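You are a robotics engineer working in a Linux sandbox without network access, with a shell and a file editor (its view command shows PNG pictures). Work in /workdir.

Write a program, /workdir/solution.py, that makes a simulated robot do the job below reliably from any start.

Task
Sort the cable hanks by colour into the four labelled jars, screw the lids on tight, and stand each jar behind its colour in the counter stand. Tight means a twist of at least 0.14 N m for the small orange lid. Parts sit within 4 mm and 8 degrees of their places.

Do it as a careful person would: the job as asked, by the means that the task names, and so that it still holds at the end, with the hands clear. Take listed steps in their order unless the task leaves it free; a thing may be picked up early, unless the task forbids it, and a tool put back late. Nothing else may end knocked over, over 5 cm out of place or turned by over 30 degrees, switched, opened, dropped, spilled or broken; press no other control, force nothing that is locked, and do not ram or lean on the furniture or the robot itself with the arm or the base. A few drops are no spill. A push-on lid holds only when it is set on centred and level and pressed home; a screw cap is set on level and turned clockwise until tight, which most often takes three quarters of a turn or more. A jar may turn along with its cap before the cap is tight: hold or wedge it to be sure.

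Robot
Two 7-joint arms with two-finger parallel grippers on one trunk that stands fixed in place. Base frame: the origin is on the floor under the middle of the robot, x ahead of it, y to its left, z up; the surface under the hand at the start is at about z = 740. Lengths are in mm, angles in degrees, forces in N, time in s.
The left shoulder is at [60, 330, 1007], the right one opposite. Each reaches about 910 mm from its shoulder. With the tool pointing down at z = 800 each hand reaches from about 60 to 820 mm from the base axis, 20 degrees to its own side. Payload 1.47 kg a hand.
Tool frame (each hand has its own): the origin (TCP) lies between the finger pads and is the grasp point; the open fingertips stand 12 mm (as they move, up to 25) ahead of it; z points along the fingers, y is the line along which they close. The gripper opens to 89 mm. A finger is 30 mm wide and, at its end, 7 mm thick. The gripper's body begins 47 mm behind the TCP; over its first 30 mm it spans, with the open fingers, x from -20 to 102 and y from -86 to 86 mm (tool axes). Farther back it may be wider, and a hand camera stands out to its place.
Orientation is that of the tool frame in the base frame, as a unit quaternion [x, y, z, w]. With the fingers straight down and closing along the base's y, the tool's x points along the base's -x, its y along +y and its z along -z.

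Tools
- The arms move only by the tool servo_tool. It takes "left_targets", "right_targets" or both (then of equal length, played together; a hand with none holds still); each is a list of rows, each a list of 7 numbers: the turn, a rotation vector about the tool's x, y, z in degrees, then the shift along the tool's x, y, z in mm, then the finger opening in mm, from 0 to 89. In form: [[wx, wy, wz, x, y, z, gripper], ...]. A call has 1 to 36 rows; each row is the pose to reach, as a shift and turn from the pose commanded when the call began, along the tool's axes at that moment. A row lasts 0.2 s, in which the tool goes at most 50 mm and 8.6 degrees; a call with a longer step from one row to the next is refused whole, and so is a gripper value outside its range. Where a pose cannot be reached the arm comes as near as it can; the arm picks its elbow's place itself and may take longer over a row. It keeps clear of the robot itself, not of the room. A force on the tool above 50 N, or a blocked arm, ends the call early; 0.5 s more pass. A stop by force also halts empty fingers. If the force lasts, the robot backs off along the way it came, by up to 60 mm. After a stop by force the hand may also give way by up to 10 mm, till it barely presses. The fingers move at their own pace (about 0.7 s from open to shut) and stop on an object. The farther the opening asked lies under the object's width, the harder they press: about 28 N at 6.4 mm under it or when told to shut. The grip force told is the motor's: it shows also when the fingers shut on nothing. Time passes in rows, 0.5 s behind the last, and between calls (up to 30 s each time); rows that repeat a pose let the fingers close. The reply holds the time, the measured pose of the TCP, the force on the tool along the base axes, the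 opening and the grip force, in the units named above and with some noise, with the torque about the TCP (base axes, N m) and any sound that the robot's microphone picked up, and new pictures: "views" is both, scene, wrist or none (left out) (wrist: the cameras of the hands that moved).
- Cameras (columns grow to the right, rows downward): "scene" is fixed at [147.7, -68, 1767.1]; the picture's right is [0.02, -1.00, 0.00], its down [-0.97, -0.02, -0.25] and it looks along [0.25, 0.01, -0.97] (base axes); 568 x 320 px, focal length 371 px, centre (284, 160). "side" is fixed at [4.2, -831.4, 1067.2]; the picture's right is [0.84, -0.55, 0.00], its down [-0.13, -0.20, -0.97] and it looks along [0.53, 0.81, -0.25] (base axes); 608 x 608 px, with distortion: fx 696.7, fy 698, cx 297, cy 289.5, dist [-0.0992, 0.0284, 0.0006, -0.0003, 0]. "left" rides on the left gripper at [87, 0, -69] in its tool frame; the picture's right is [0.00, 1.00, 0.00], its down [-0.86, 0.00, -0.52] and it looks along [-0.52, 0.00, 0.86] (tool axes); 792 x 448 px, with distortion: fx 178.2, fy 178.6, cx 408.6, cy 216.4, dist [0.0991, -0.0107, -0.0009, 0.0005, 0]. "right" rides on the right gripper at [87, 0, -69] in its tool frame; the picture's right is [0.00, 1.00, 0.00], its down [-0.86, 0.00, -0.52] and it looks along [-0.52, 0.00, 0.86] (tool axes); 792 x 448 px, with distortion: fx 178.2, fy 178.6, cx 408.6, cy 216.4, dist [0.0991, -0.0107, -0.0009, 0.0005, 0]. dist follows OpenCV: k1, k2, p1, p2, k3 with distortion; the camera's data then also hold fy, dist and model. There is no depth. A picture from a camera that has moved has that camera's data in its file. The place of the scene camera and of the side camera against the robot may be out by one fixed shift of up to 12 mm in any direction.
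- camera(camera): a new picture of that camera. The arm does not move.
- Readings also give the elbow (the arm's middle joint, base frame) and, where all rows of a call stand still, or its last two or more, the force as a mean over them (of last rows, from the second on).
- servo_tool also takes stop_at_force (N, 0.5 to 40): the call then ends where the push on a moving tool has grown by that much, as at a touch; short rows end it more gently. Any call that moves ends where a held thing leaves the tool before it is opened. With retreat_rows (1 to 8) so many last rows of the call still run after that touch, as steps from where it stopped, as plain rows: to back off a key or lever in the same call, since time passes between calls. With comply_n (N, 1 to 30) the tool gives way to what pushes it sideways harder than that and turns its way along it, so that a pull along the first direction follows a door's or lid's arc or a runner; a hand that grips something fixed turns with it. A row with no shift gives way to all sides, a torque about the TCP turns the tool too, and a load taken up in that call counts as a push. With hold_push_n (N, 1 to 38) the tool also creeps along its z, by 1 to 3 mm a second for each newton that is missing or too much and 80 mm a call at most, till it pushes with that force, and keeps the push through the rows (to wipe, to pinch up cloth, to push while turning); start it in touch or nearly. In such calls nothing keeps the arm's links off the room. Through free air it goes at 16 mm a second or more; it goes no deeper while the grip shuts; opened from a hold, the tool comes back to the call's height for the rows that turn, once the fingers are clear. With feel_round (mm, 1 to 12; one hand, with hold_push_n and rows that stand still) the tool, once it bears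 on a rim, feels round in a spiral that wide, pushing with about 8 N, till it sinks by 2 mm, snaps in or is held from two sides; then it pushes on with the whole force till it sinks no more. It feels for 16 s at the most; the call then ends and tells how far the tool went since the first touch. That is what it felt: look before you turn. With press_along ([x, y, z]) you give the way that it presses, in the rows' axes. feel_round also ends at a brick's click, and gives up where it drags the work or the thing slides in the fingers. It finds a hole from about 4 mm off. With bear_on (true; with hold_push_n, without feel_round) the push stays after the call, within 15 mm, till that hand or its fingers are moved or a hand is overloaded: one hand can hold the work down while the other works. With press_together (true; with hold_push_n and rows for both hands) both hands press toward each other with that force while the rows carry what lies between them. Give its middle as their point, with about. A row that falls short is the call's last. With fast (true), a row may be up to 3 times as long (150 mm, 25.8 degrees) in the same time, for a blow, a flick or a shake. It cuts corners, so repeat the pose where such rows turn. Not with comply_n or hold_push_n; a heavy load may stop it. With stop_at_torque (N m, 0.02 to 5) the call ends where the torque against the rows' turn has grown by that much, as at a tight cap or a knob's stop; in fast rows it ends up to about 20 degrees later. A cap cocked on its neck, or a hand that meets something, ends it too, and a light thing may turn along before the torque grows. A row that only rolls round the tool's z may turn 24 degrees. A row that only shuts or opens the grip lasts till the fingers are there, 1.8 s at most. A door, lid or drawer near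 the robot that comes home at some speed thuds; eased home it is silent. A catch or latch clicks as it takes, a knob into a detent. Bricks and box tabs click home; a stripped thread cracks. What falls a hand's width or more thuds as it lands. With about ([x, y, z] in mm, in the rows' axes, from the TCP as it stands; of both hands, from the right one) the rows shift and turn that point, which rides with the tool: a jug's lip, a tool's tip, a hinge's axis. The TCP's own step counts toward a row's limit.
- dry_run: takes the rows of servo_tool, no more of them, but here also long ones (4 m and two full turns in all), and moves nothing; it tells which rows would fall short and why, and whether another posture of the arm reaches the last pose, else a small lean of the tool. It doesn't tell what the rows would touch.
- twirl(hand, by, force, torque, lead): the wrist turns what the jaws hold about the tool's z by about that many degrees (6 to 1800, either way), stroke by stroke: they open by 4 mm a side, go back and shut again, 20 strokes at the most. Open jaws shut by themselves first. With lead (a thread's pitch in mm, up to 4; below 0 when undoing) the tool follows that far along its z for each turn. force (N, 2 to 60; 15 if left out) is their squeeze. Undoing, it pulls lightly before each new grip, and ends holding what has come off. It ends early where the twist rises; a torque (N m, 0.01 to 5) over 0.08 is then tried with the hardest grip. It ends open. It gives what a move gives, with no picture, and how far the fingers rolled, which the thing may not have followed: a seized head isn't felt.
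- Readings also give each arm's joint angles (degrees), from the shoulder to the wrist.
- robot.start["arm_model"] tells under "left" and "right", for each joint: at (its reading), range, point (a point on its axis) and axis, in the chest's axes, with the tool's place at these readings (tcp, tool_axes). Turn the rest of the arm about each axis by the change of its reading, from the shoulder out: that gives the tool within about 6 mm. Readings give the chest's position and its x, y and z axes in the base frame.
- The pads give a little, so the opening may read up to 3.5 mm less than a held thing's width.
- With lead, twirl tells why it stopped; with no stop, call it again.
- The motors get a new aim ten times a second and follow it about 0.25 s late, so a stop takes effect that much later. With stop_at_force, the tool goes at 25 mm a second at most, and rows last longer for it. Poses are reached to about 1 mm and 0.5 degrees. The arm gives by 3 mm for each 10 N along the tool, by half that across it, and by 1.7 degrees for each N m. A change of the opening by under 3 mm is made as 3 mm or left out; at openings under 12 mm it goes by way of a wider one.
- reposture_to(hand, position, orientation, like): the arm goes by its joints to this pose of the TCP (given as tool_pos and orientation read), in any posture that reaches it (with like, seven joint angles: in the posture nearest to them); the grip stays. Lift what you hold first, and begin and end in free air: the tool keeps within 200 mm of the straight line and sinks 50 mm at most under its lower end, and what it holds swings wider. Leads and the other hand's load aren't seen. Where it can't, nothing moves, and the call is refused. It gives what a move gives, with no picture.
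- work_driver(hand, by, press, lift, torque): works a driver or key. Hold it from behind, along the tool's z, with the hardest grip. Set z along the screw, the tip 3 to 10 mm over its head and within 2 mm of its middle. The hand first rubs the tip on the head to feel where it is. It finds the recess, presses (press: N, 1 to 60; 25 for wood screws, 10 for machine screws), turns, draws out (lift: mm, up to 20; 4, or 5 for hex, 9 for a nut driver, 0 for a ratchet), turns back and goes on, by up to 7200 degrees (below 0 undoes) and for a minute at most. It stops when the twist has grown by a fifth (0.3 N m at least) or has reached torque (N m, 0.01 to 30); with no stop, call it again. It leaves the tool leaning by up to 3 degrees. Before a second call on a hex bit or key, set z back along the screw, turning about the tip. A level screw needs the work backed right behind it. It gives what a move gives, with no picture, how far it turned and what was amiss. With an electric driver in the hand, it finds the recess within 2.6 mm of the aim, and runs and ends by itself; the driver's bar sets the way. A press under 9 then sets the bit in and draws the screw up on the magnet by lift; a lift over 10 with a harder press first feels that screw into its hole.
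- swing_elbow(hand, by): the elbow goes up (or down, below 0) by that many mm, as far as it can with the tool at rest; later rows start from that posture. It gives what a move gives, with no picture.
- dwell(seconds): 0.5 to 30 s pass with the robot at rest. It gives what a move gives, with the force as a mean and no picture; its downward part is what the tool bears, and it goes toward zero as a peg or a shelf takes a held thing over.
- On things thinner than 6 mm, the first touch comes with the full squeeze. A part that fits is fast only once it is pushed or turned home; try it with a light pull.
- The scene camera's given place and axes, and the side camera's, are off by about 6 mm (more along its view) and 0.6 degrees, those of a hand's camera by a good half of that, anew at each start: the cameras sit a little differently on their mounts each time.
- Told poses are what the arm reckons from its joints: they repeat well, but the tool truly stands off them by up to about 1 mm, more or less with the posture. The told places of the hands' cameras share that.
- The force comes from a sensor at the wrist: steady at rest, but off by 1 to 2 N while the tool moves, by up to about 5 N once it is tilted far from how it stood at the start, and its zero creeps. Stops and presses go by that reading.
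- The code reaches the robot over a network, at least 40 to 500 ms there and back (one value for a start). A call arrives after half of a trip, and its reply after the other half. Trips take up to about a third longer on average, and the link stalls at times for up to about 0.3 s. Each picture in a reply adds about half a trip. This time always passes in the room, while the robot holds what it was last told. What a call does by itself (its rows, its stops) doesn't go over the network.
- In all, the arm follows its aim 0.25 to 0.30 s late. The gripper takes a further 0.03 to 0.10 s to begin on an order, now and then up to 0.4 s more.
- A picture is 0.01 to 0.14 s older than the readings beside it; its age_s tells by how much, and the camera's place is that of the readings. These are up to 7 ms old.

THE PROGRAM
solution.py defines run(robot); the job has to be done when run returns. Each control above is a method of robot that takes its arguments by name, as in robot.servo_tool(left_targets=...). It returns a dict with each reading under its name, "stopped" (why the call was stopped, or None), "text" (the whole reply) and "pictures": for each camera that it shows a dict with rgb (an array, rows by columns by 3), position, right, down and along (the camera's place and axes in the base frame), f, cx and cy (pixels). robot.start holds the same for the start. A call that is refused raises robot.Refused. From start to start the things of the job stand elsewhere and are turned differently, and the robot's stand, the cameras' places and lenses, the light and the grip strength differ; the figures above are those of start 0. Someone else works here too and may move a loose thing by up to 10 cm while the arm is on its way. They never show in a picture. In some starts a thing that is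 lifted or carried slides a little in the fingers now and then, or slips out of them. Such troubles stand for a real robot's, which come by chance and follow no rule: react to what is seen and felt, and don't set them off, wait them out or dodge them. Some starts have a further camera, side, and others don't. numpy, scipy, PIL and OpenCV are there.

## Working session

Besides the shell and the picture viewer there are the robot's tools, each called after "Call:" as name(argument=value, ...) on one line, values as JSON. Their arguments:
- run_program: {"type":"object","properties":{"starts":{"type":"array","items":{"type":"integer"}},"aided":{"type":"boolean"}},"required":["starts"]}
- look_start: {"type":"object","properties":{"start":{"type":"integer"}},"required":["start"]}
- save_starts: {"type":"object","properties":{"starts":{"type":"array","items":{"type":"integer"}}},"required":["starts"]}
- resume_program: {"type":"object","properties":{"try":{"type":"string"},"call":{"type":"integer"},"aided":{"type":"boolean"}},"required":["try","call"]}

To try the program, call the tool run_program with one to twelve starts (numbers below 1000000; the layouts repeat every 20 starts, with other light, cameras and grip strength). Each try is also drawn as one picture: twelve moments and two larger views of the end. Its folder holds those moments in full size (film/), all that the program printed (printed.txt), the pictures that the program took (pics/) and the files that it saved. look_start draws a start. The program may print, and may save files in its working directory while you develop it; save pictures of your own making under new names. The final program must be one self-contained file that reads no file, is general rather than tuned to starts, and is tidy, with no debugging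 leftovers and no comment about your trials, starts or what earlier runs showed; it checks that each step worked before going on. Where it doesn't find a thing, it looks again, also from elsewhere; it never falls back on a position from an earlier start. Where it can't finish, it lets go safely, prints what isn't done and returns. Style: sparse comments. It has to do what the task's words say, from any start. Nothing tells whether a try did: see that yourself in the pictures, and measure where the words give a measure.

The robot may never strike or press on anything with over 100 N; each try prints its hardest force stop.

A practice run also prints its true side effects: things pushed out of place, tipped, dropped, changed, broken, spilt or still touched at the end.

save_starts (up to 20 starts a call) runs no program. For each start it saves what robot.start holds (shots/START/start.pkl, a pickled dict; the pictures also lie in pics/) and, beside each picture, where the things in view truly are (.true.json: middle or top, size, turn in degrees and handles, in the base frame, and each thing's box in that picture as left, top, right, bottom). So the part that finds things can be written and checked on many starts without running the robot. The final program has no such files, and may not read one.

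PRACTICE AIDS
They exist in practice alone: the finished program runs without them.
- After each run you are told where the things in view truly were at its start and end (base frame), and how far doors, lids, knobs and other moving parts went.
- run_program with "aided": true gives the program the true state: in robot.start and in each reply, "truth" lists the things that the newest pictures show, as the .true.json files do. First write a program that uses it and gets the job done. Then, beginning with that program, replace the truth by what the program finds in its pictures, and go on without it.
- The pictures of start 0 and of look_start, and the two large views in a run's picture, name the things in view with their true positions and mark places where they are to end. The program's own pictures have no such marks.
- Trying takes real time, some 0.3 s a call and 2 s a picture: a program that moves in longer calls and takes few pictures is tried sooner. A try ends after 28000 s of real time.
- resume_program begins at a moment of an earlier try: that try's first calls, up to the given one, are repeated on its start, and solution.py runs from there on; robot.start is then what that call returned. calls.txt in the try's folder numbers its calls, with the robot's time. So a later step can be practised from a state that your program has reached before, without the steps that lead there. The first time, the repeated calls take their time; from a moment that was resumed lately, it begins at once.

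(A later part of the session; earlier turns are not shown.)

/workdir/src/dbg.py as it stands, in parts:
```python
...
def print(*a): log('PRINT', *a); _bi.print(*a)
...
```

```bash
cd /workdir; cat src/p3.py
```

```text
class Job:
    STATIONS = ((-110, 150), (-190, 290), (-50, 300), (-210, 60))
    HANK_GRIP_ALONG, HANK_GRIP_HEIGHT, HANK_BELOW_GRIP, HANK_HOVER = 45.0, 30.0, 18.0, JAR_RIM + 130
    HOLD_HEIGHT, HOLD_TILT, HOLD_AHEAD = MAT + 67, 80.0, 6.0
    SCREW_HEIGHT, STROKE, THREAD_PITCH, TIGHT = JAR_RIM + 10, 90.0, 3.3, 0.22

    def __init__(self, robot):
        self.rig = Rig(robot)
        self.world, self.arms, self.eyes = self.rig.world, self.rig.arms, Eyes(self.rig)
        self.setbacks, self.patience, self.surveyed, self.dice = 0, 24, False, np.random.default_rng(0)

    def run(self):
        world, jars = self.world, self.world.jars.values()
        self.find_bench()
        if not self.persist(self.sort_hank, lambda: not world.hanks and min(j.hanks for j in jars) >= HANKS_PER_JAR):
            if world.hanks or len(world.standing()) < len(COLOURS):
                return
        if self.persist(self.cap_jar, lambda: all(jar.tight for jar in jars)):
            self.persist(self.stand_jar, lambda: all(jar.placed for jar in jars))

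    def find_bench(self):
        robot = self.rig.robot
        pictures = robot.start['pictures'].values()
        for arm in self.arms:
            arm.go(at_height(arm.pose, max(arm.pose[2], TRAVEL + 70)))
        for shift in (0, -70, 140, 70):
            if self.eyes.orient(pictures):
                break
            for arm in self.arms:
                arm.go(arm.pose + (shift, 0, 0, 0, 0))
            pictures = [robot.camera(camera=name)['pictures'][name] for name in ('left', 'right', 'scene')]
        else:
            self.world.stand = None
            raise Trouble('the stand was not found')
        for arm in self.arms:
            arm.unwind()

    def persist(self, step, finished):
        """Repeats a step until a fresh survey shows it finished, recovering from trouble on the way."""
        self.setbacks = 0
        for _ in range(40):
            try:
                if self.setbacks:
                    self.recover()
                elif not self.world.holes or finished() and not self.surveyed:
                    self.survey()
                if finished():
                    return True
                self.surveyed = False
                step()
                self.setbacks = 0
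            except Trouble as trouble:
                print(f'Setback: {trouble}.')
                self.setbacks, self.patience = self.setbacks + 1, self.patience - 1
                if self.setbacks > 5 or self.patience < 0:
                    break
        return False

    def recover(self):
        self.withdraw()
        for arm in self.arms:
            if arm.load and (self.setbacks > 2 or isinstance(arm.load.thing, Jar)):
                self.put_back(arm)
        self.survey()

    def withdraw(self):
        """Takes both hands clear, the one that holds a jar from the side last."""
        for arm in sorted(self.arms, key=lambda a: a.pose[4]):
            if not arm.load and not arm.opening:
                arm.fingers(min(89, arm.read('gripper_width') + 14))
            arm.rest()

    def put_back(self, arm):
        origin = arm.load.origin
        arm.go(*arm.routes([[at_height(origin, origin[2] + 25)]], REST)[0])
        arm.go(origin, touch=3, step=5)
        self.let_go(arm, min(89, arm.read('gripper_width') + 16))
        arm.rest()

    def finish(self):
        if self.world.stand is None:
            return
        for _ in range(3):
            with suppress(Trouble):
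                self.withdraw()
                for arm in self.arms:
                    if arm.load:
                        self.put_back(arm)
                break

    def report(self):
        for jar in self.world.jars.values():
            if jar.hanks < HANKS_PER_JAR or any(hank.colour == jar.colour for hank in self.world.hanks):
                print(f'Not done: not all {jar.colour} hanks are known to be in their jar.')
            if not jar.tight:
                print(f'Not done: the lid of the {jar.colour} jar is not tight.')
            if not jar.placed:
                print(f'Not done: the {jar.colour} jar is not in the stand.')

    def survey(self):
        """Each hand turns on the spot over its half of the bench; after setbacks it also looks from elsewhere."""
        shots = []
        for arm in self.arms:
            shots += self.sweep(arm, self.STATIONS[0])
            if self.setbacks > 1:
                with suppress(OutOfReach):
                    shots += self.sweep(arm, self.STATIONS[1 + (self.setbacks - 2) % 3])
        self.eyes.take_stock(shots)
        if not self.world.holes:
            raise Trouble('the labels of the stand could not be read')
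        if len(self.world.standing()) < len(COLOURS):
            raise Trouble('a jar is missing')
        self.surveyed = True

    def sweep(self, arm, station):
        ahead, aside, swing = grid((0, 30, 60), (-40, 0, 40), (-135, 135, -105, 105, -60, 60)).T
        spots = self.world.at(np.c_[station[0] + ahead, arm.side * (station[1] + aside)])[:, None]
        goals = make_pose(spots, TRAVEL + 35, arm.radial(spots) + np.outer(swing, np.linspace(-1, 1, 4)))
        _, _, path = self.choose(goals, 89, [arm], cost=(ahead + abs(aside) - 2 * abs(swing) + 270) / 40)
        shots = []
        for leg in (path[:4], *path[4:, None]):
            arm.go(*leg)
            shots.append(self.eyes.shoot(arm))
        return shots

    def variety(self, count):
        """Random costs that make a retry differ from the attempt before it."""
        return self.dice.uniform(0, 0.5 * max(self.setbacks - 1, 0), count)

    def choose(self, goals, opening, arms=None, cost=0.0, **options):
        """The arm, the index and the path that best reach one of several lists of goals."""
        place, cost = goals[0, :, :2], cost + self.variety(len(goals))
        for arm in arms or sorted((a for a in self.arms if not a.load), key=lambda a: length(place - a.shoulder).max()):
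            arm.other.rest()
            score, index, path = arm.plan(goals, opening, cost=cost, **options)
            if score < -2.5 and not arm.resting():
                arm.rest()
                score, index, path = arm.plan(goals, opening, cost=cost, **options)
            if np.isfinite(score):
                return arm, index, path
        raise OutOfReach(f'no arm has a clear way to {place[-1].round()}')

    def grasp(self, arm, pose, widths, thing):
        arm.go(at_height(pose, pose[2] + 32))
        if arm.go(pose, touch=6, step=5) and arm.pose[2] > pose[2] + (9 if isinstance(thing, Hank) else 4):
            raise Trouble(f'the {arm.name} hand met something on its way down')
        if not widths[0] < arm.fingers(0) < widths[1]:
            raise Trouble(f'the {arm.name} hand did not close on what it reached for')
        arm.load = Load(thing, pose.copy())

    def let_go(self, arm, opening):
        arm.load = None
        arm.fingers(opening)

    def sort_hank(self):
        world, loaded = self.world, [arm for arm in self.arms if arm.load]
        if not loaded and not world.hanks:
            raise Trouble('a hank is missing')
        busy = max(self.arms, key=lambda arm: length(arm.pose - arm.rest_pose()))
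        if loaded:
            hank = loaded[0].load.thing
        else:
            order = [(busy.side * v < 0, -u) for u, v in (world.offset(hank.xy) for hank in world.hanks)]
            hank = world.hanks[sorted(range(len(order)), key=order.__getitem__)[self.setbacks // 2 % len(order)]]
        try:
            self.put_hank(loaded[0] if loaded else self.take_hank(hank))
        except OutOfReach:
            self.make_room(world.jars[hank.colour].xy if any(arm.load for arm in self.arms) else hank.xy)

    def hank_grasp(self, hank, heading, tilt):
        """The fingers take the hank near its end and lean over it, so that it can be swung to hang straight down."""
        heading = heading + wrap(2 * (hank.heading - heading)) / 2
        xy = hank.xy + self.HANK_GRIP_ALONG * unit(heading)
        floor = max(self.world.floor(spot) for spot in np.reshape(xy, (-1, 2)))
        return make_pose(xy, floor + self.HANK_GRIP_HEIGHT, heading, tilt)

    def take_hank(self, hank):
        turn, tilt = grid((0, 180), (-35, -25, -15)).T
        goals = self.hank_grasp(hank, hank.heading + turn, tilt)[:, None]
        arm, _, path = self.choose(goals, 48, but=hank.xy, cost=(tilt + 35) / 20)
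        arm.go(*path[:-1], at_height(path[-1], JAR_RIM + 60), opening=48)
        self.eyes.see_hank(arm, hank)
        self.grasp(arm, self.hank_grasp(hank, *path[-1, 3:]), (10, 36), hank)
        self.world.hanks.remove(hank)
        arm.go(at_height(arm.pose, TRAVEL))
        return arm

    def put_hank(self, arm):
        hank, origin = arm.load.thing, arm.load.origin
        jar = self.world.jars[hank.colour]
        headings, tilts = grid(np.arange(-180, 180, 12), (15, 35)).T

        def entry(heading, z, aside=(0, 0)):
            offset = (aside[0] - self.HANK_BELOW_GRIP) * unit(heading) + aside[1] * unit(heading + 90)
            return make_pose(jar.xy + offset, z, heading, origin[4] + 90)

        low = JAR_RIM + 32
        goals = [looking_down(jar.xy, headings, tilts), entry(headings, self.HANK_HOVER), entry(headings, low)]
        _, _, path = self.choose(np.stack(goals, 1), 48, [arm], tilts / 40, but=jar.xy, height=TRAVEL + 15)
        arm.go(*path[:4])
        self.eyes.see_jar(arm, jar)
        heading = path[-1, 3]
        for aside in ((0, 0), (9, 0), (-9, 0), (0, 7), (0, -7), (18, 0), (-18, 0)):
            arm.go(entry(heading, self.HANK_HOVER, aside))
            if not arm.go(entry(heading, low, aside), touch=2.5, step=5) or arm.pose[2] < low + 8:
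                break
            arm.go(at_height(arm.pose, self.HANK_HOVER))
        else:
            raise Trouble(f'the hank does not go into the {jar.colour} jar')
        self.let_go(arm, 48)
        jar.hanks += 1
        arm.go(at_height(arm.pose, TRAVEL))

    def cap_jar(self):
        for arm in self.arms:
            arm.rest()
        loaded = [arm for arm in self.arms if arm.load]
        turners = loaded or [arm for arm in self.arms if self.world.lids and np.isfinite(self.best_lid(arm)[0])]
        pairs = [(jar, arm.other) for jar in self.world.standing() for arm in self.arms
                 if not jar.tight and (arm in turners if jar.lid is None else not loaded)]
        if not pairs:
            if not self.world.lids:
                raise Trouble('a lid is missing')
            return self.make_room(self.world.lids[0][:2])
        jar, holder = self.prepare_hold(pairs)
        arm = holder.other
        if jar.lid is None and not arm.load:
            self.take_lid(arm)
        heading = self.hold_jar(holder, jar)
        self.screw(arm, jar, self.seat_lid(arm, jar, heading + self.STROKE / 2))
        arm.fingers(76)
        arm.rest()
        holder.fingers(80)
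        holder.rest()

    def prepare_hold(self, pairs):
        """Chooses a jar and the hand that holds it. A jar that stands awkwardly is shifted first."""
        options = [self.best_hold(jar, holder, jar.xy[None]) for jar, holder in pairs]
        if max(option[0] for option in options) < -2.2:
            options += [self.best_hold(jar, holder, self.free_spots(jar)) for jar, holder in pairs]
        for score, jar, holder, spot, _ in sorted(options, key=lambda option: -option[0]):
            if np.isfinite(score):
                with suppress(OutOfReach):
                    if length(spot - jar.xy) > 1:
                        self.shift_jar(jar, spot)
                    return jar, holder
        raise OutOfReach('no jar can be held for its lid')

    def hold_goals(self, spot, heading):
        place = spot - self.HOLD_AHEAD * unit(heading)
        return np.stack([looking_down(spot, heading, 15), make_pose(place, TRAVEL, heading, self.HOLD_TILT),
                         make_pose(place, self.HOLD_HEIGHT, heading, self.HOLD_TILT)], -2)

    def best_hold(self, jar, holder, spots):
        """How this hand best holds the jar at one of the spots while the other one turns its lid."""
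        turner = holder.other
        index, swing = grid(range(len(spots)), np.r_[-100:-29:12, 30:101:12]).T
        spots = spots[index.astype(int)]
        heading, way = holder.radial(spots) + swing, length(spots - jar.xy)
        scores, links = holder.rate(holder.routes(self.hold_goals(spots, heading)), 80, jar.xy)
        scores -= way / 200 + 0.5 * (way > 1) + self.variety(len(way))
        fit = np.flatnonzero(np.isfinite(scores))
        if len(fit):
            first, last = heading[fit] + self.STROKE / 2, heading[fit] - self.STROKE / 2
            goals = [looking_down(spots[fit], first, 0), make_pose(spots[fit], JAR_RIM + 70, first),
                     make_pose(spots[fit], self.SCREW_HEIGHT, first), make_pose(spots[fit], self.SCREW_HEIGHT, last)]
            scores[fit] += turner.rate(turner.routes(np.stack(goals, 1), TRAVEL + 20), 70, jar.xy, links[fit])[0]
        best = np.argmax(scores)
        return scores[best], jar, holder, spots[best], heading[best]

    def lid_grasp(self, top, heading):
        return make_pose(top[:2], max(top[2] + 7, self.world.floor(top) + 22), heading)

    def best_lid(self, arm):
        headings = np.arange(-180.0, 180, 20)
        plans = [(*arm.plan(self.lid_grasp(lid, headings)[:, None], 78, but=lid,
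                            cost=length(lid[:2] - arm.shoulder) / 100 + self.variety(len(headings))), lid)
                 for lid in self.world.lids]
        return max(plans, key=lambda plan: plan[0])

    def take_lid(self, arm):
        score, _, path, lid = self.best_lid(arm)
        if not np.isfinite(score):
            raise OutOfReach(f'the {arm.name} arm reaches no lid')
        arm.go(*path[:-1], at_height(path[-1], lid[2] + 110), opening=78)
        top, _ = self.eyes.see_lid(arm, lid)
        self.grasp(arm, self.lid_grasp(lifted(top[:2], lid[2]), path[-1, 3]), (54, 62), 'lid')
        self.world.lids = [other for other in self.world.lids if other is not lid]
        arm.rest()

    def hold_jar(self, holder, jar):
        """Grips a jar from the side where it stands. Gives the hand's heading."""
        score, *_, heading = self.best_hold(jar, holder, jar.xy[None])
        if not np.isfinite(score):
            raise OutOfReach(f'the {holder.name} hand cannot hold the {jar.colour} jar')
        path = holder.routes(self.hold_goals(jar.xy, heading)[None])[0]
        holder.go(*path[:4], opening=80)
        self.eyes.see_jar(holder, jar)
        _, above, pose = self.hold_goals(jar.xy, path[-1, 3])
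        holder.go(above, at_height(pose, JAR_RIM + 30))
        if holder.go(pose, touch=6, step=5):
            raise Trouble(f'the {holder.name} hand met something on its way down')
        if not 48 < holder.fingers(0) < 58:
            raise Trouble(f'the fingers did not close on the {jar.colour} jar')
        return heading

    def seat_lid(self, arm, jar, heading):
        """Gets the lid to sit level on the jar's thread. Gives the pose from which to turn it."""
        path = arm.routes([[looking_down(jar.xy, heading, 0)]], TRAVEL + 20)[0]
        heading = path[-1, 3]
        arm.go(*path)
        self.eyes.see_jar(arm, jar)
        for _ in range(3):
            if arm.load:
                pose = self.level_load(arm, make_pose(jar.xy, JAR_RIM + 60, heading), LID_HEIGHT)
                pose[2] += JAR_RIM
                self.insert(arm, pose, JAR_RIM, 8, 1.2)
                self.let_go(arm, 72)
                jar.lid, jar.turned = lifted(jar.xy, JAR_RIM + 8), 0.0
            else:
                arm.go(make_pose(jar.xy, JAR_RIM + 70, heading), make_pose(jar.xy, JAR_RIM + 35, heading), opening=72)
            top, axis = self.eyes.see_lid(arm, lifted(jar.xy, jar.lid[2]))
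            if jar.turned > 90 or top[2] < JAR_RIM + 11 and length(axis[:2]) < 0.08:
                return make_pose(top[:2], self.SCREW_HEIGHT, heading)
            self.grasp(arm, self.lid_grasp(top, heading), (54, 62), 'lid')
        raise Trouble(f'the lid does not sit level on the {jar.colour} jar')

    def level_load(self, arm, pose, height):
        """Measures how the load with a lid on top sits in the fingers.

        Gives the pose that holds it upright over the place of the given pose, with its bottom at a height of zero.
        """
        aim, pose = pose[:2].copy(), pose.copy()
        for _ in range(3):
            arm.go(pose)
            top, axis = self.eyes.see_lid(arm, arm.pose[:3] + (0, 0, 6 if height > LID_HEIGHT else -6))
            lean = np.degrees(axis[:2] @ unit(pose[3]))
            if abs(lean) < 2.5:
                break
            pose[4] += lean
        pose[:3] = arm.pose[:3] + lifted(aim, height) - top
        return pose

    def insert(self, arm, pose, edge, depth, stride):
        """Lowers the load into place from the pose in which it would rest on an edge.

        Where it catches, the torque tells on which side, and the next try is a stride toward that side.
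        """
        pose, above, sunk, last = pose.copy(), pose[2] + 4, pose[2] - 0.7 * depth, np.zeros(2)
        for _ in range(12):
            arm.settle(at_height(pose, above), step=20)
            idle = arm.feel()
            arm.go(at_height(pose, pose[2] - depth - 6), touch=3, step=3)
            if arm.pose[2] > sunk:
                force, torque = arm.feel(hold_push_n=5, press_along=(-arm.rotation[2]).tolist()) - idle
            if arm.pose[2] <= sunk:
                arm.go(at_height(arm.pose, pose[2] - depth - 6), touch=3, step=3)
                return
            side = unit(bearing((edge - arm.pose[2]) * force[:2] + 1000 * np.array([-torque[1], torque[0]])))
            if side @ last < -0.3:
                stride *= 0.7
            pose[:2], last = pose[:2] + stride * side, side
            arm.go(at_height(arm.pose, above))
        raise Trouble(f'what the {arm.name} hand holds does not go into its place')

    def screw(self, arm, jar, start):
        """Turns the lid stroke by stroke until it binds, then by small steps until the twist shows it tight."""
        binding, torque = False, 0.0
        for _ in range(11):
            arm.fingers(69)
            arm.servo([[0, 0, part * (arm.pose[3] - start[3]) / 4, 0, 0, 0, 69] for part in range(1, 5)])
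            arm.go(start)
            idle = arm.read('ft_torque')[2]
            if not 54 < arm.fingers(0) < 62:
                raise Trouble(f'the fingers did not close on the lid of the {jar.colour} jar')
            binding = binding or self.twist(arm, self.STROKE, 0.8, stop_at_torque=0.1)
            for _ in range(15 * bool(binding)):
                if torque >= self.TIGHT or start[3] - arm.pose[3] > self.STROKE + 5:
                    break
                self.twist(arm, 3, 0)
                torque = min(arm.read('ft_torque')[2], arm.feel()[1, 2]) - idle
            binding = binding and not 0 < abs(torque) < 0.06
            jar.turned += start[3] - arm.pose[3]
            if torque >= self.TIGHT:
                break
        else:
            raise Trouble(f'the lid of the {jar.colour} jar does not tighten')
        if jar.turned < 180:
            self.twist(arm, arm.pose[3] - start[3], 0)
            jar.turned = 0.0
            raise Trouble(f'the lid of the {jar.colour} jar binds too early')
        jar.tight, jar.lid = True, lifted(jar.xy, CAPPED_TOP)

    def twist(self, arm, angle, push, **options):
        """Turns the lid clockwise, following its thread."""
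        angles = np.linspace(0, angle, int(abs(angle) / 9.5) + 2)[1:]
        return arm.servo([[0, 0, a, 0, 0, push + self.THREAD_PITCH * a / 360, 0] for a in angles], **options)

    def free_spots(self, jar):
        spots = self.world.at(grid(np.arange(-225, -79, 20), np.arange(-250, 251, 25)))
        room = self.world.clearance(lifted(spots, MAT), self.world.posts(jar.xy) + (0, 0, 20, 0))
        return np.vstack([jar.xy, spots[room > JAR_RADIUS + 14]])

    def make_room(self, place):
        """Shifts the jar nearest to a place that no hand gets at, to an open spot toward the middle."""
        world = self.world
        jar = min((jar for jar in world.standing() if not jar.placed), key=lambda j: length(j.xy - place))
        spots = self.free_spots(jar)
        spots = spots[length(spots - place) > length(jar.xy - place) + 50]
        room = np.minimum(world.clearance(lifted(spots, MAT), world.posts(jar.xy)), 80)
        costs = 0.2 * np.abs(world.offset(spots)[:, 1]) + 0.1 * length(spots - jar.xy) - room
        for spot in spots[np.argsort(costs)][:12:2]:
            with suppress(OutOfReach):
                return self.shift_jar(jar, spot)
        raise OutOfReach(f'the {jar.colour} jar cannot be moved out of the way')

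    def lane(self, jar, target, lift):
        """A waypoint and a lift that take a jar to the target clear of the other things."""
        world = self.world
        vias = np.vstack([(jar.xy + target) / 2, world.at(grid(np.arange(-250, 1, 15), np.arange(-300, 301, 15)))])
        part = np.linspace(0, 1, 25)[:, None, None]
        track = np.concatenate([jar.xy + part * (vias - jar.xy), target + part * (vias - target)])
        posts = world.posts(jar.xy)
        for height in (lift, max(lift, STAND_TOP - MAT + 10)):
            tall = posts[posts[:, 3] > MAT + height - 3]
            room = (length(track[:, :, None] - tall[:, :2]) - tall[:, 2]).min(2) - LID_RADIUS
            if height < STAND_TOP - MAT:
                room = np.minimum(room, world.clearance(lifted(track, MAT), []) - LID_RADIUS)
            need = min(14, room[[0, 25]].min() - 1)
            cost = np.where(room.min(0) > need, length(vias - jar.xy) + length(vias - target), np.inf)
            if np.isfinite(cost.min()):
                return vias[np.argmin(cost)], height
        return vias[0], PLACED_TOP - MAT + 12

    def fetch_jar(self, jar, target, lift):
        """Takes a jar from above and carries it low to the target. Gives the arm."""
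        grip = JAR_RIM - 18 if jar.lid is None else max(jar.lid[2] - 6, JAR_RIM - 3)
        via, height = self.lane(jar, target, lift)
        first, turn, tilt = grid(np.arange(-180, 180, 20), (-60, -30, 0, 30, 60), (0, 15, 30)).T
        stops = [(jar.xy, JAR_RIM + 70 - grip, 0), (jar.xy, 0, 0), (jar.xy, height, 0), (via, height, 0.5),
                 (target, height, 1), (target, lift, 1), (target, 0, 1)]
        goals = [make_pose(xy, grip + up, first + part * turn, tilt) for xy, up, part in stops]
        goals = np.stack([looking_down(jar.xy, first, tilt), *goals], 1)
        arm, _, path = self.choose(goals, 72, but=jar.xy, cost=tilt / 40)
        arm.go(*path[:4], opening=76)
        self.eyes.see_jar(arm, jar)
        path[4:7, :2] = jar.xy
        arm.go(path[4])
        self.grasp(arm, path[5], (48, 62), jar)
        arm.go(*path[6:-1], step=25)
        return arm

    def shift_jar(self, jar, spot):
        arm = self.fetch_jar(jar, spot, 6)
        arm.go(at_height(arm.pose, arm.load.origin[2] - 3), touch=3, step=3)
        jar.xy = arm.pose[:2]
        self.let_go(arm, 76)
        arm.rest()

    def stand_jar(self):
        world = self.world
        waiting = sorted((jar for jar in world.standing() if not jar.placed),
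                         key=lambda jar: length(world.offset(jar.xy) - world.holes[jar.colour]))
        jar = waiting[self.setbacks // 2 % len(waiting)]
        hole = world.at(world.holes[jar.colour])
        try:
            arm = self.fetch_jar(jar, hole, STAND_TOP - MAT + 10)
        except OutOfReach:
            return self.make_room(jar.xy)
        pose = self.level_load(arm, make_pose(hole, *arm.pose[2:]), CAPPED_TOP - MAT)
        pose[2] += STAND_TOP
        self.insert(arm, pose, STAND_TOP, STAND_TOP - STAND_FLOOR, -2.0)
        self.let_go(arm, 72)
        jar.xy, jar.lid, jar.placed = hole, lifted(hole, PLACED_TOP), True
        arm.go(at_height(arm.pose, TRAVEL), step=30)


def run(robot):
    job = Job(robot)
    try:
        job.run()
    except Trouble as trouble:
        print(f'Stopped: {trouble}.')
    job.finish()
    job.report()
```

```bash
cd /workdir; cat src/dbg.py; cat t5.py; cat tv.py; cat lg.sh
```

```text
# ---- development hooks
import pickle as _pk, time as _tm, traceback as _tb, builtins as _bi
_LOG = open('log.txt', 'w')
def log(*a): _bi.print(*a, file=_LOG, flush=True)
def print(*a): log('PRINT', *a); _bi.print(*a)
def _f(v, n=0): return '[' + ' '.join(f'{x:.{n}f}' for x in np.ravel(v)) + ']'
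class _Limit(Exception): pass
_LIMIT = 1800
_n = [0]; _prev = {}; _T = [[]]
def _who(k=3):
    return '/'.join([f.name for f in _tb.extract_stack()[:-2] if f.name[0] not in '_<' and f.name not in ('run', 'run_path', 'persist', 'servo', 'call', 'look', 'main')][-k:])
def _track(T, arm):
    _T[0] = T
    for t in T:
        old = _prev.get(t['name'], [])
        if old and min(np.linalg.norm(np.array(t['centre']) - o['centre']) + abs(t['tilt'] - o['tilt']) / 2 for o in old) > 1.9:
            rel = (np.array(t['centre']) - arm.read('tool_pos')) @ arm.rotation
            log('      >', t['name'], _f(t['centre'], 1), 'yaw', t['yaw'], 'tilt', t['tilt'], 'rel', _f(rel))
    for nme in {t['name'] for t in T}:
        new = [t for t in T if t['name'] == nme]
        _prev[nme] = new + [o for o in _prev.get(nme, []) if min(np.linalg.norm(np.array(t['centre']) - o['centre']) for t in new) > 3][:max(0, (4 if 'lid' in nme else 2 if 'hank' in nme else 1) - len(new))]
_call = Rig.call
def _dcall(self, name, **k):
    _n[0] += 1
    try: out = _call(self, name, **k)
    except Trouble as e: log('REFUSED', e); raise
    r = self.state
    if r['time'] > _LIMIT: log('TIME LIMIT'); raise _Limit()
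    arm = [a for a in self.arms if a.name + '_targets' in k or k.get('hand') == a.name][0]
    extra = [l[:170] for l in r['text'].split('\n') if not l.startswith(('time', 'left_', 'right_', 'chest', 'left joints', 'right joints', 'hardest', 'stops so far'))]
    log(f"{_n[0]} t{r['time']:.1f}", _who(), arm.name[0], _f(arm.pose, 1), 'q', _f(arm.read('joint angles')), 'F', _f(arm.read('force'), 1), 'T', _f(arm.read('ft_torque'), 2), 'w', arm.read('gripper_width'), extra or '')
    _track(r.get('truth', []), arm)
    return out
Rig.call = _dcall
class _Robot:
    def __init__(s, robot): s.real = robot; s.last = None
    def __getattr__(s, k): return getattr(s.real, k)
    def camera(s, camera):
        _n[0] += 1; s.last = s.real.camera(camera=camera); return s.last
_shoot = Eyes.shoot
def _dshoot(self, arm):
    out = _shoot(self, arm); r = self.rig.robot.last; tag = _who(2).replace('/', '-')
    st = {k: v for k, v in self.rig.state.items() if k not in ('pictures', 'text', 'arm_model', 'truth')}
    _pk.dump(dict(pic=dict(out[1]), truth=r.get('truth'), state=st, cam=arm.name, tag=tag, load=bool(arm.load), mount=self.mounts[arm], grey=self.greys[arm]), open(f'{_n[0]:03d}_{tag}_{arm.name}.pkl', 'wb'))
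    log(f"{_n[0]} t{r.get('time', 0):.1f} PIC", tag, arm.name[0]); _track(r.get('truth', []), arm)
    return out
Eyes.shoot = _dshoot
def _near(word, p):
    ts = [t for k, v in _prev.items() if word in k for t in v]
    return min(ts, key=lambda t: length(np.array(t['centre'])[:len(p)] - p)) if ts else dict(centre=[0, 0, 0], yaw=0, tilt=0, name='none')
def _stock(w):
    log('   STAND', _f(w.stand, 1), f'{w.angle:.2f}', {c: h[1] for c, h in w.holes.items()})
    log('   JARS', *[c + ' MISSING' if j.xy is None else c + _f(j.xy, 1) + ('' if not _prev else ('' if c in _near('jar', j.xy)['name'] else '!!') + _f(j.xy - _near('jar', j.xy)['centre'][:2], 1)) + ('' if j.lid is None else f'L{j.lid[2]:.0f}') + 'P' * bool(j.placed) for c, j in w.jars.items()])
    log('   LIDS', *[_f(l - _near('lid', l)['centre'] - (0, 0, 8 * bool(_prev)), 1) for l in w.lids])
    log('   HANKS', len(w.hanks), *[h.colour[0] + ('' if not _prev or h.colour in _near('hank', h.xy)['name'] else '!!') + _f(h.xy - _near('hank', h.xy)['centre'][:2], 1) + '%.0f' % (wrap(2 * (h.heading - _near('hank', h.xy)['yaw'])) / 2) for h in w.hanks])
def _wrap(cls, name, after):
    old = getattr(cls, name)
    def _new(self, *a, **k):
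        t0 = _tm.process_time(); out = old(self, *a, **k); after(self, out, _tm.process_time() - t0, *a, **k); return out
    setattr(cls, name, _new)
_wrap(Eyes, 'take_stock', lambda s, o, dt, shots: (log(f'   STOCK {dt:.1f}s mounts', *[_f(m, 1) for m in s.mounts.values()], *[_f(g) for g in s.greys.values()]), _stock(s.world)))
_wrap(Eyes, 'see_hank', lambda s, o, dt, arm, h: log('   SEE hank', _f(h.xy, 1), f'{h.heading:.0f}', 'err', _f(h.xy - _near('hank', h.xy)['centre'][:2], 1), '%.1f' % (wrap(2 * (h.heading - _near('hank', h.xy)['yaw'])) / 2)))
_wrap(Eyes, 'see_lid', lambda s, o, dt, arm, *a, **k: log('   SEE lid', _f(o[0], 1), 'axis', _f(np.degrees(o[1][:2]), 1), 'err', _f(o[0] - 8 * o[1] - _near('lid', o[0])['centre'], 1), 'true tilt', _near('lid', o[0])['tilt']))
_wrap(Eyes, 'see_jar', lambda s, o, dt, arm, j: log('   SEE jar', j.colour, _f(j.xy, 1), 'err', _f(j.xy - _near('jar', j.xy)['centre'][:2], 1)))
_wrap(Job, 'prepare_hold', lambda s, o, dt, *a: log(f'   HOLD {dt:.1f}s', o[0].colour, o[1].name))
_wrap(Job, 'screw', lambda s, o, dt, arm, jar, *a: log('   SCREWED', jar.colour, round(jar.turned), _near('lid', jar.lid)['centre']))
_run = run
def run(robot):
    st = dict(robot.start); _pk.dump(st, open('start.pkl', 'wb'))
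    for t in st.get('truth', []): _prev.setdefault(t['name'], []).append(t)
    try: _run(_Robot(robot))
    except _Limit: print('time limit')
    except Exception: log(_tb.format_exc()); raise
    log('END cpu', round(_tm.process_time()))
"""offline planning test with a kinematic stand-in"""
import sys,time
from common import load,truth
exec(open('src/p1.py').read()+open('src/p2.py').read()+open('src/p3.py').read())
class FR:
    class Refused(Exception): pass
    def __init__(s,n): s.start=load(n)
def setq(arm,q):
    t,R,P,A=arm.chain(np.array([q]))
    st=arm.rig.state; st[arm.name+'_joint angles']=q; st[arm.name+'_tool_pos']=t[0]; st[arm.name+'_orientation']=Rotation.from_matrix(R[0]).as_quat()
def fgo(arm,*path,opening=None,**k):
    if opening is not None: arm.opening=opening
    q=arm.read('joint angles')[None]; p=arm.pose; n=0
    for g in path:
        c=g-p; m=int(max(length(c[:3])/45,length(c[3:])/7.5))+1
        for x in np.linspace(p,g,m+1)[1:]: q=arm.follow(q,x[None])[0]
        p=g; n+=m
    setq(arm,q[0]); arm.rig.t+=n*.2+.8
    if length(arm.pose[:3]-p[:3])>8: raise FellShort('short')
def funwind(arm):
    q0=arm.read('joint angles'); q1=arm.rest_joints(); Q=np.linspace(q0,q1,25); t,R,P,A=arm.chain(Q); w=arm.rig.world
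    L=arm.links(P); H=t[:,None]+hand_outline(70)@R.transpose(0,2,1)
    g=min((w.clearance(L,w.posts())-arm.LINK_RADII).min(),w.clearance(H,w.posts()).min()); o=arm.other.spheres(False)
    ga=(length(L[:,:,None]-o)).min()
    if g<10 or ga<200 or t[:,2].min()<min(t[0,2],t[-1,2])-45: EV.append('UNW(%d,%d,%d)'%(g,ga,t[:,2].min()))
    setq(arm,q1); arm.rig.t+=3.5; arm.rig.unw+=1
Arm.go=fgo; Arm.unwind=funwind
def fing(arm,o): arm.opening=o; arm.rig.t+=1.3; return 55.
Arm.fingers=fing
def fgrasp(self,arm,pose,widths,thing):
    arm.go(pose); arm.rig.t+=3; arm.opening=0; arm.load=Load(thing,pose.copy()); EV.append(arm.name[0]+('%d'%pose[4] if pose[4] not in (0,-35) else ''))
    disturb(self,thing)
def disturb(job,thing): pass
Job.grasp=fgrasp
def fscrew(self,arm,jar,start):
    arm.go(start); arm.go(start-(0,0,0,90,0)); arm.rig.t+=55; jar.tight=True; jar.lid=lifted(jar.xy,891); EV.append('cap:'+jar.colour[0]+str(self.world.offset(jar.xy).round()))
Job.screw=fscrew
Job.insert=lambda self,arm,pose,edge,depth,stride: arm.go(at_height(pose,pose[2]-depth))
Job.level_load=lambda self,arm,pose,h: at_height(pose,h+(7 if h<20 else -6))
os=Job.shift_jar
def sh(self,jar,spot): os(self,jar,spot); EV.append('SHIFT')
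Job.shift_jar=sh
ol=Job.lane
def fl(self,j,t,l):
    r=ol(self,j,t,l)
    if r[1]>50: EV.append('HIGH')
    return r
Job.lane=fl
Eyes.shoot=lambda s,a: EV.append('%d'%a.pose[3]) if V else None
Eyes.take_stock=lambda s,x: None
Eyes.see_hank=lambda s,a,h: None
Eyes.see_lid=lambda s,a,t: (t,np.array([0,0,1.]))
Eyes.see_jar=lambda s,a,j: None
def make(n):
    j=Job(FR(n)); rig=j.rig; rig.t=0; rig.unw=0; w=rig.world; T=truth(n)
    w.hanks=[Hank(t['name'].split()[0],np.array(t['centre'][:2]),t['yaw']) for t in T if 'hank' in t['name']]
    w.lids=[np.array(t['centre'])+(0,0,8) for t in T if 'lid' in t['name']]
    for t in T:
        if 'jar' in t['name']: w.jars[t['name'].split()[0]].xy=np.array(t['centre'][:2])
    w.stand=np.mean([h.xy for h in w.hanks],0)+[136,0]
    w.holes={c:HOLES[i] for i,c in enumerate(COLOURS)}
    j.find_bench=lambda: [a.unwind() for a in rig.arms]
    return j
V=0
ob=Job.best_hold
def bh(self,jar,h,spots):
    r=ob(self,jar,h,spots)
    if len(spots)==1 and np.isfinite(r[0]): B.append(r[0])
    return r
Job.best_hold=bh
op=Job.prepare_hold
def ph(self,pairs):
    B.clear()
    try: return op(self,pairs)
    finally: EV.append('(%.1f)'%max(B,default=-99))
Job.prepare_hold=ph
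B=[]
if __name__=='__main__':
  for n in map(int,sys.argv[1:]):
    EV=[]; j=make(n); t0=time.time(); j.run(); j.report()
    print(n,j.world.stand,round(j.rig.t),j.rig.unw,round(time.time()-t0),*EV,flush=True)
from ds import *
import time,sys
exec(open('src/p1.py').read()+open('src/p2.py').read())
np.set_printoptions(precision=1,suppress=True,linewidth=220)
def trueC(n):
    T=truth(n%20); return np.mean([t['centre'][:2] for t in T if 'hank' in t['name']],0)+[136,0]
class FR:
    class Refused(Exception): pass
    def __init__(s,st): s.start=st
    def camera(s,camera): return dict(pictures={camera:s.pic})
def setup(run):
    st=pickle.load(open(f'runs/{run}/start.pkl','rb')); rig=Rig(FR(st)); e=Eyes(rig); e.orient(st['pictures'].values()); return rig,e
def shot(rig,e,d):
    rig.state=d['state']; rig.robot.pic=d['pic']; arm=rig.arms[d['cam']=='right']; arm.load=d.get('load'); return e.shoot(arm)
def report(w,T):
    def near(word,p): return min([t for t in T if word in t['name']] or [dict(centre=[0,0,0],yaw=0,name='none none')],key=lambda t:length(np.array(t['centre'][:2])-p[:2]))
    print('  jars',*[(c[0]+('!!'+near('jar',j.xy)['name'] if c not in near('jar',j.xy)['name'] else '')+str(j.xy-near('jar',j.xy)['centre'][:2])+('' if j.lid is None else 'L%.0f'%j.lid[2])) if j.xy is not None else c+' MISSING' for c,j in w.jars.items()],'lids',*[l-near('lid',l)['centre']-(0,0,8) for l in w.lids])
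    print('  hanks',len(w.hanks),*[h.colour[0]+('' if h.colour in near('hank',h.xy)['name'] else '!!')+str(h.xy-near('hank',h.xy)['centre'][:2])+'%.0f'%(wrap(2*(h.heading-near('hank',h.xy)['yaw']))/2) for h in w.hanks])
def surveys(run):
    """groups of survey pictures, split at STOCK lines"""
    import re,glob
    G=[];cur=[]
    for l in open(f'runs/{run}/log.txt'):
        m=re.match(r'(\d+) t\S+ PIC (\S+) (\w)',l)
        if m and 'survey' in m[2]: cur.append(glob.glob(f'runs/{run}/{int(m[1]):03d}_*.pkl')[0])
        elif l.startswith('PRINT'): cur=[]
        elif 'STOCK' in l: G.append(cur); cur=[]
    return G
def ld(f): return pickle.load(open(f,'rb'))
def prep(rig,e,files):
    S=[ld(f) for f in files]
    for d in S: arm=rig.arms[d['cam']=='right']; e.mounts[arm]=d['mount']; e.greys[arm]=d['grey']
    return S,[shot(rig,e,d) for d in S]
def alltruth(S):
    out={}
    for d in S:
        for t in d['truth'] or []: out[(t['name'],tuple(np.round(np.array(t['centre'])/3)))]=t
    return list(out.values())
#!/bin/bash
# usage: lg.sh run from to [width]
awk -v a=$2 -v b=$3 '/^[0-9]+ t/{n=$1} n>=a&&n<=b' runs/$1/log.txt | sed 's/ cable hank/ hank/; s/ labelled jar/ jar/; s/small orange //; s/cap_jar\///; s/sort_hank\///; s/stand_jar\///' | cut -c1-${4:-260}
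```

```bash
cd /workdir; ls runs | tail -14; for r in runs/015_*; do echo == $r; grep -n -E "PRINT|50 N" $r/log.txt | cut -c1-260 | head -14; done
```

```text
014_start248
014_start251
015_start260
015_start261
015_start263
015_start264
015_start266
015_start267
015_start269
015_start270
015_start272
015_start273
015_start274
015_start275
== runs/015_start260
313:PRINT Setback: something slipped out of the right hand.
== runs/015_start261
== runs/015_start263
184:114 t262.1 take_hank/grasp/fingers l [261.7 395.2 780.1 91.6 -34.9] q [-43 -7 2 163 33 54 24] F [-1.2 0.8 1.3] T [0.07 -0.01 0.04] w 25.6 ['stopped in row 1 (left hand): the force on the tool passed its limit at 50 N (the readings are from after the stop);
== runs/015_start264
409:PRINT Setback: the right hand did not close on what it reached for.
579:PRINT Setback: the right arm fell short.
616:PRINT Setback: the right arm fell short.
674:PRINT Setback: the right arm fell short.
740:PRINT Setback: the right arm fell short.
808:PRINT Setback: the right arm fell short.
874:PRINT Setback: the right arm fell short.
884:PRINT Not done: the white jar is not in the stand.
885:PRINT Not done: the lid of the pink jar is not tight.
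886:PRINT Not done: the pink jar is not in the stand.
887:PRINT Not done: the green jar is not in the stand.
888:PRINT Not done: the blue jar is not in the stand.
== runs/015_start266
== runs/015_start267
181:113 t263.7 take_hank/grasp/fingers l [421.5 245.0 780.5 91.6 -35.2] q [28 9 -30 146 62 46 37] F [0.1 -0.2 -0.6] T [-0.01 0.01 0.00] w 21.1 ['stopped in row 1 (left hand): the force on the tool passed its limit at 50 N (the readings are from after the stop)
== runs/015_start269
== runs/015_start270
359:PRINT Setback: what the left hand holds does not go into its place.
694:PRINT Setback: the right hand did not close on what it reached for.
== runs/015_start272
718:PRINT Setback: the left arm fell short.
== runs/015_start273
163:108 t247.8 take_hank/grasp/fingers l [331.2 346.0 779.6 91.9 -34.7] q [-13 -2 -11 158 44 48 31] F [0.8 0.5 0.0] T [0.08 0.05 -0.06] w 29.6 ['stopped in row 1 (left hand): the force on the tool passed its limit at 50 N (the readings are from after the stop)
187:120 t279.3 take_hank/grasp/fingers l [264.5 345.8 779.9 91.7 -34.7] q [-43 -13 13 169 43 52 26] F [-0.5 -0.1 1.9] T [0.06 0.08 -0.04] w 22.8 ['stopped in row 1 (left hand): the force on the tool passed its limit at 50 N (the readings are from after the sto
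447:301 t614.7 take_lid/grasp/fingers l [278.3 28.9 773.0 -100.0 0.2] q [37 5 16 149 -3 26 -44] F [-1.0 -0.6 1.5] T [0.04 -0.09 0.02] w 0.0 ['stopped in row 1 (left hand): the force on the tool passed its limit at 50 N (the readings are from after the stop); t
448:PRINT Setback: the left hand did not close on what it reached for.
== runs/015_start274
== runs/015_start275
461:PRINT Setback: the right hand met something on its way down.
```

```bash
cd /workdir; grep -h "SEE hank" runs/01[45]_*/log.txt | awk '{print}' | sed 's/ *SEE hank//' | python3 -c "
import sys,re,numpy as np
R=[]
for l in sys.stdin:
    v=[float(x) for x in re.findall(r'-?\d+\.?\d*',l)]
    R.append(v)
R=np.array(R);print(R.shape)
for s in (1,-1):
    m=np.sign(R[:,1])==s
    print(s,m.sum(),R[m,3:].mean(0).round(2),R[m,3:].std(0).round(2),R[m,3:].min(0),R[m,3:].max(0))
"; ./lg.sh 015_start263 10 40 230
```

```text
(128, 6)
1 64 [ 0.48 -5.09 -1.96] [0.73 1.39 0.34] [-1.3 -6.7 -2.7] [ 1.7 -0.2 -1.1]
-1 64 [ 0.94 -2.26 -2.21] [0.51 0.65 0.32] [-0.8 -4.1 -3.1] [ 2.  -0.4 -1.4]
10 t0.0 PIC survey-sweep l
11 t23.6 survey/sweep/go l [383.7 189.6 1022.9 -158.4 0.0] q [37 -25 -11 131 -5 73 -130] F [-0.1 0.0 0.1] T [-0.01 -0.02 0.00] w 88.7 
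12 t0.0 PIC survey-sweep l
13 t24.9 choose/rest/go l [383.7 189.7 1038.0 -158.3 -0.1] q [37 -25 -11 129 -5 76 -130] F [0.0 -0.2 0.0] T [0.02 0.00 0.00] w 88.7 
14 t27.8 choose/rest/unwind l [329.7 529.9 1037.9 -0.0 0.2] q [-8 -31 -23 131 -12 78 -25] F [0.1 0.0 0.1] T [-0.01 0.00 0.01] w 88.7 
15 t31.7 survey/sweep/go r [382.8 -109.1 1022.8 -100.9 0.1] q [-12 -23 40 124 15 74 122] F [0.5 -0.1 0.4] T [0.01 0.07 0.00] w 88.7 
16 t0.0 PIC survey-sweep r
17 t35.4 survey/sweep/go r [383.9 -109.9 1023.5 -10.7 0.0] q [4 -19 26 125 9 73 37] F [0.5 0.3 0.1] T [-0.03 0.09 0.00] w 88.7 
18 t0.0 PIC survey-sweep r
19 t38.8 survey/sweep/go r [384.0 -110.2 1023.4 79.1 0.1] q [17 -17 15 125 5 72 -49] F [0.0 0.1 -0.1] T [-0.02 0.00 0.00] w 88.7 
20 t0.0 PIC survey-sweep r
21 t42.3 survey/sweep/go r [383.9 -110.8 1022.9 169.3 0.0] q [29 -17 4 125 1 72 -136] F [-0.2 0.0 0.2] T [0.00 -0.03 0.00] w 88.7 
22 t0.0 PIC survey-sweep r
   STOCK 10.1s mounts [-1.3 -0.9 0.4 -0.1 0.1 0.3] [0.5 -0.8 11.3 0.3 0.1 0.0] [67 66 65] [68 69 69]
   STAND [498.2 34.8] -0.06 {'white': np.float64(114.0), 'pink': np.float64(38.0), 'green': np.float64(-38.0), 'blue': np.float64(-114.0)}
   JARS white[422.7 -159.7][-0.3 0.3] pink[422.8 229.4][-0.2 -0.6] green[368.4 -64.5][0.4 0.5] blue[375.1 126.8][0.1 -0.2]
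   LIDS [0.3 1.0 -1.2] [0.8 -0.7 -1.0] [0.7 0.1 -1.5] [0.6 -0.2 -1.5]
   HANKS 8 p[1.1 -1.4]-3 b[1.2 -1.6]-2 g[0.9 -1.2]-3 w[-0.9 -2.0]-2 p[2.4 -4.3]-2 b[1.4 -3.9]-2 w[0.7 -4.0]-2 g[0.3 -3.9]-0
23 t60.8 take_hank/go r [456.4 -332.0 987.8 -88.2 -35.1] q [-10 -7 -8 125 32 78 59] F [0.2 0.0 -0.4] T [0.04 0.05 0.00] w 48.1 
24 t61.6 take_hank/go r [457.1 -332.2 948.2 -88.0 -35.0] q [-10 -5 -8 129 34 72 55] F [0.2 0.2 -0.4] T [0.01 0.03 0.00] w 48.1 
25 t0.0 PIC take_hank-see_hank r
   SEE hank [456.5 -287.4] 92 err [0.5 -2.4] -2.2
26 t63.8 take_hank/grasp/go r [458.3 -332.5 809.5 -88.0 -35.0] q [-9 11 -6 134 43 55 40] F [-0.1 -0.1 -0.3] T [0.05 0.01 -0.02] w 48.1 
27 t65.9 take_hank/grasp/go r [457.6 -331.9 777.6 -88.5 -35.0] q [-10 16 -6 135 47 52 36] F [0.3 0.3 -0.3] T [0.00 0.06 0.02] w 48.1 
28 t67.2 take_hank/grasp/fingers r [457.4 -331.9 777.6 -88.5 -35.0] q [-10 16 -6 135 47 52 36] F [0.2 0.3 -0.2] T [-0.02 0.05 0.01] w 26.4 
29 t68.9 take_hank/go r [456.9 -331.4 988.8 -88.5 -34.9] q [-10 -8 -8 125 32 77 59] F [-0.2 0.2 -0.6] T [0.01 0.00 -0.02] w 26.4 
      > white hank [456.0 -284.0 973.0] yaw 8.0 tilt 90 rel [-30 -0 40]
30 t76.0 put_hank/go r [439.8 -212.7 1003.4 108.3 15.0] q [18 -14 -8 126 14 70 -103] F [0.2 0.2 -0.5] T [0.00 0.05 0.01] w 26.4 
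      > white hank [445.0 -230.0 957.0] yaw 109.0 tilt 40 rel [-29 -1 40]
31 t0.0 PIC put_hank-see_jar r
   SEE jar white [423.5 -159.4] err [0.5 0.6]
32 t78.2 put_hank/go r [429.9 -177.0 1017.9 108.0 55.4] q [16 -4 -21 124 48 89 -127] F [-0.2 0.3 -0.5] T [0.04 0.04 -0.03] w 26.4 
      > white hank [424.0 -162.0 971.0] yaw 109.0 tilt 1 rel [-29 -1 40]
33 t82.9 put_hank/go r [429.5 -176.4 919.0 108.0 55.0] q [16 5 -20 130 52 80 -139] F [-0.6 0.3 -0.6] T [0.03 0.00 -0.08] w 26.4 
      > white hank [424.0 -162.0 872.0] yaw 109.0 tilt 1 rel [-30 -1 40]
34 t84.2 put_hank/let_go/fingers r [429.2 -176.6 919.2 108.0 54.8] q [16 5 -20 130 52 80 -139] F [-0.1 0.3 -0.5] T [0.06 0.06 -0.02] w 48.1 
      > white hank [422.0 -159.0 808.0] yaw 96.0 tilt 17 rel [-80 -1 80]
35 t85.3 put_hank/go r [428.9 -176.6 988.1 107.9 54.6] q [16 -2 -20 127 49 85 -130] F [0.1 0.6 -0.5] T [0.03 0.08 0.01] w 48.1 
36 t92.3 take_hank/go r [396.4 -331.7 948.0 -88.4 -35.2] q [-42 -16 20 139 38 78 49] F [-0.1 0.1 -0.6] T [0.03 0.02 -0.01] w 48.1 
37 t0.0 PIC take_hank-see_hank r
   SEE hank [394.6 -287.4] 92 err [0.6 -2.4] -2.2
38 t94.4 take_hank/grasp/go r [396.3 -332.2 810.4 -87.9 -35.0] q [-40 2 22 147 42 53 38] F [-0.1 0.1 -0.2] T [0.01 0.01 -0.02] w 48.1 
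39 t96.7 take_hank/grasp/go r [397.1 -332.5 777.9 -88.1 -35.0] q [-39 8 22 146 42 47 36] F [0.1 0.1 -0.6] T [0.05 0.03 0.00] w 48.1 
40 t98.0 take_hank/grasp/fingers r [396.9 -332.5 777.9 -88.1 -35.0] q [-39 8 22 146 42 47 36] F [-0.1 0.1 -0.5] T [0.05 0.04 0.00] w 26.4 
```

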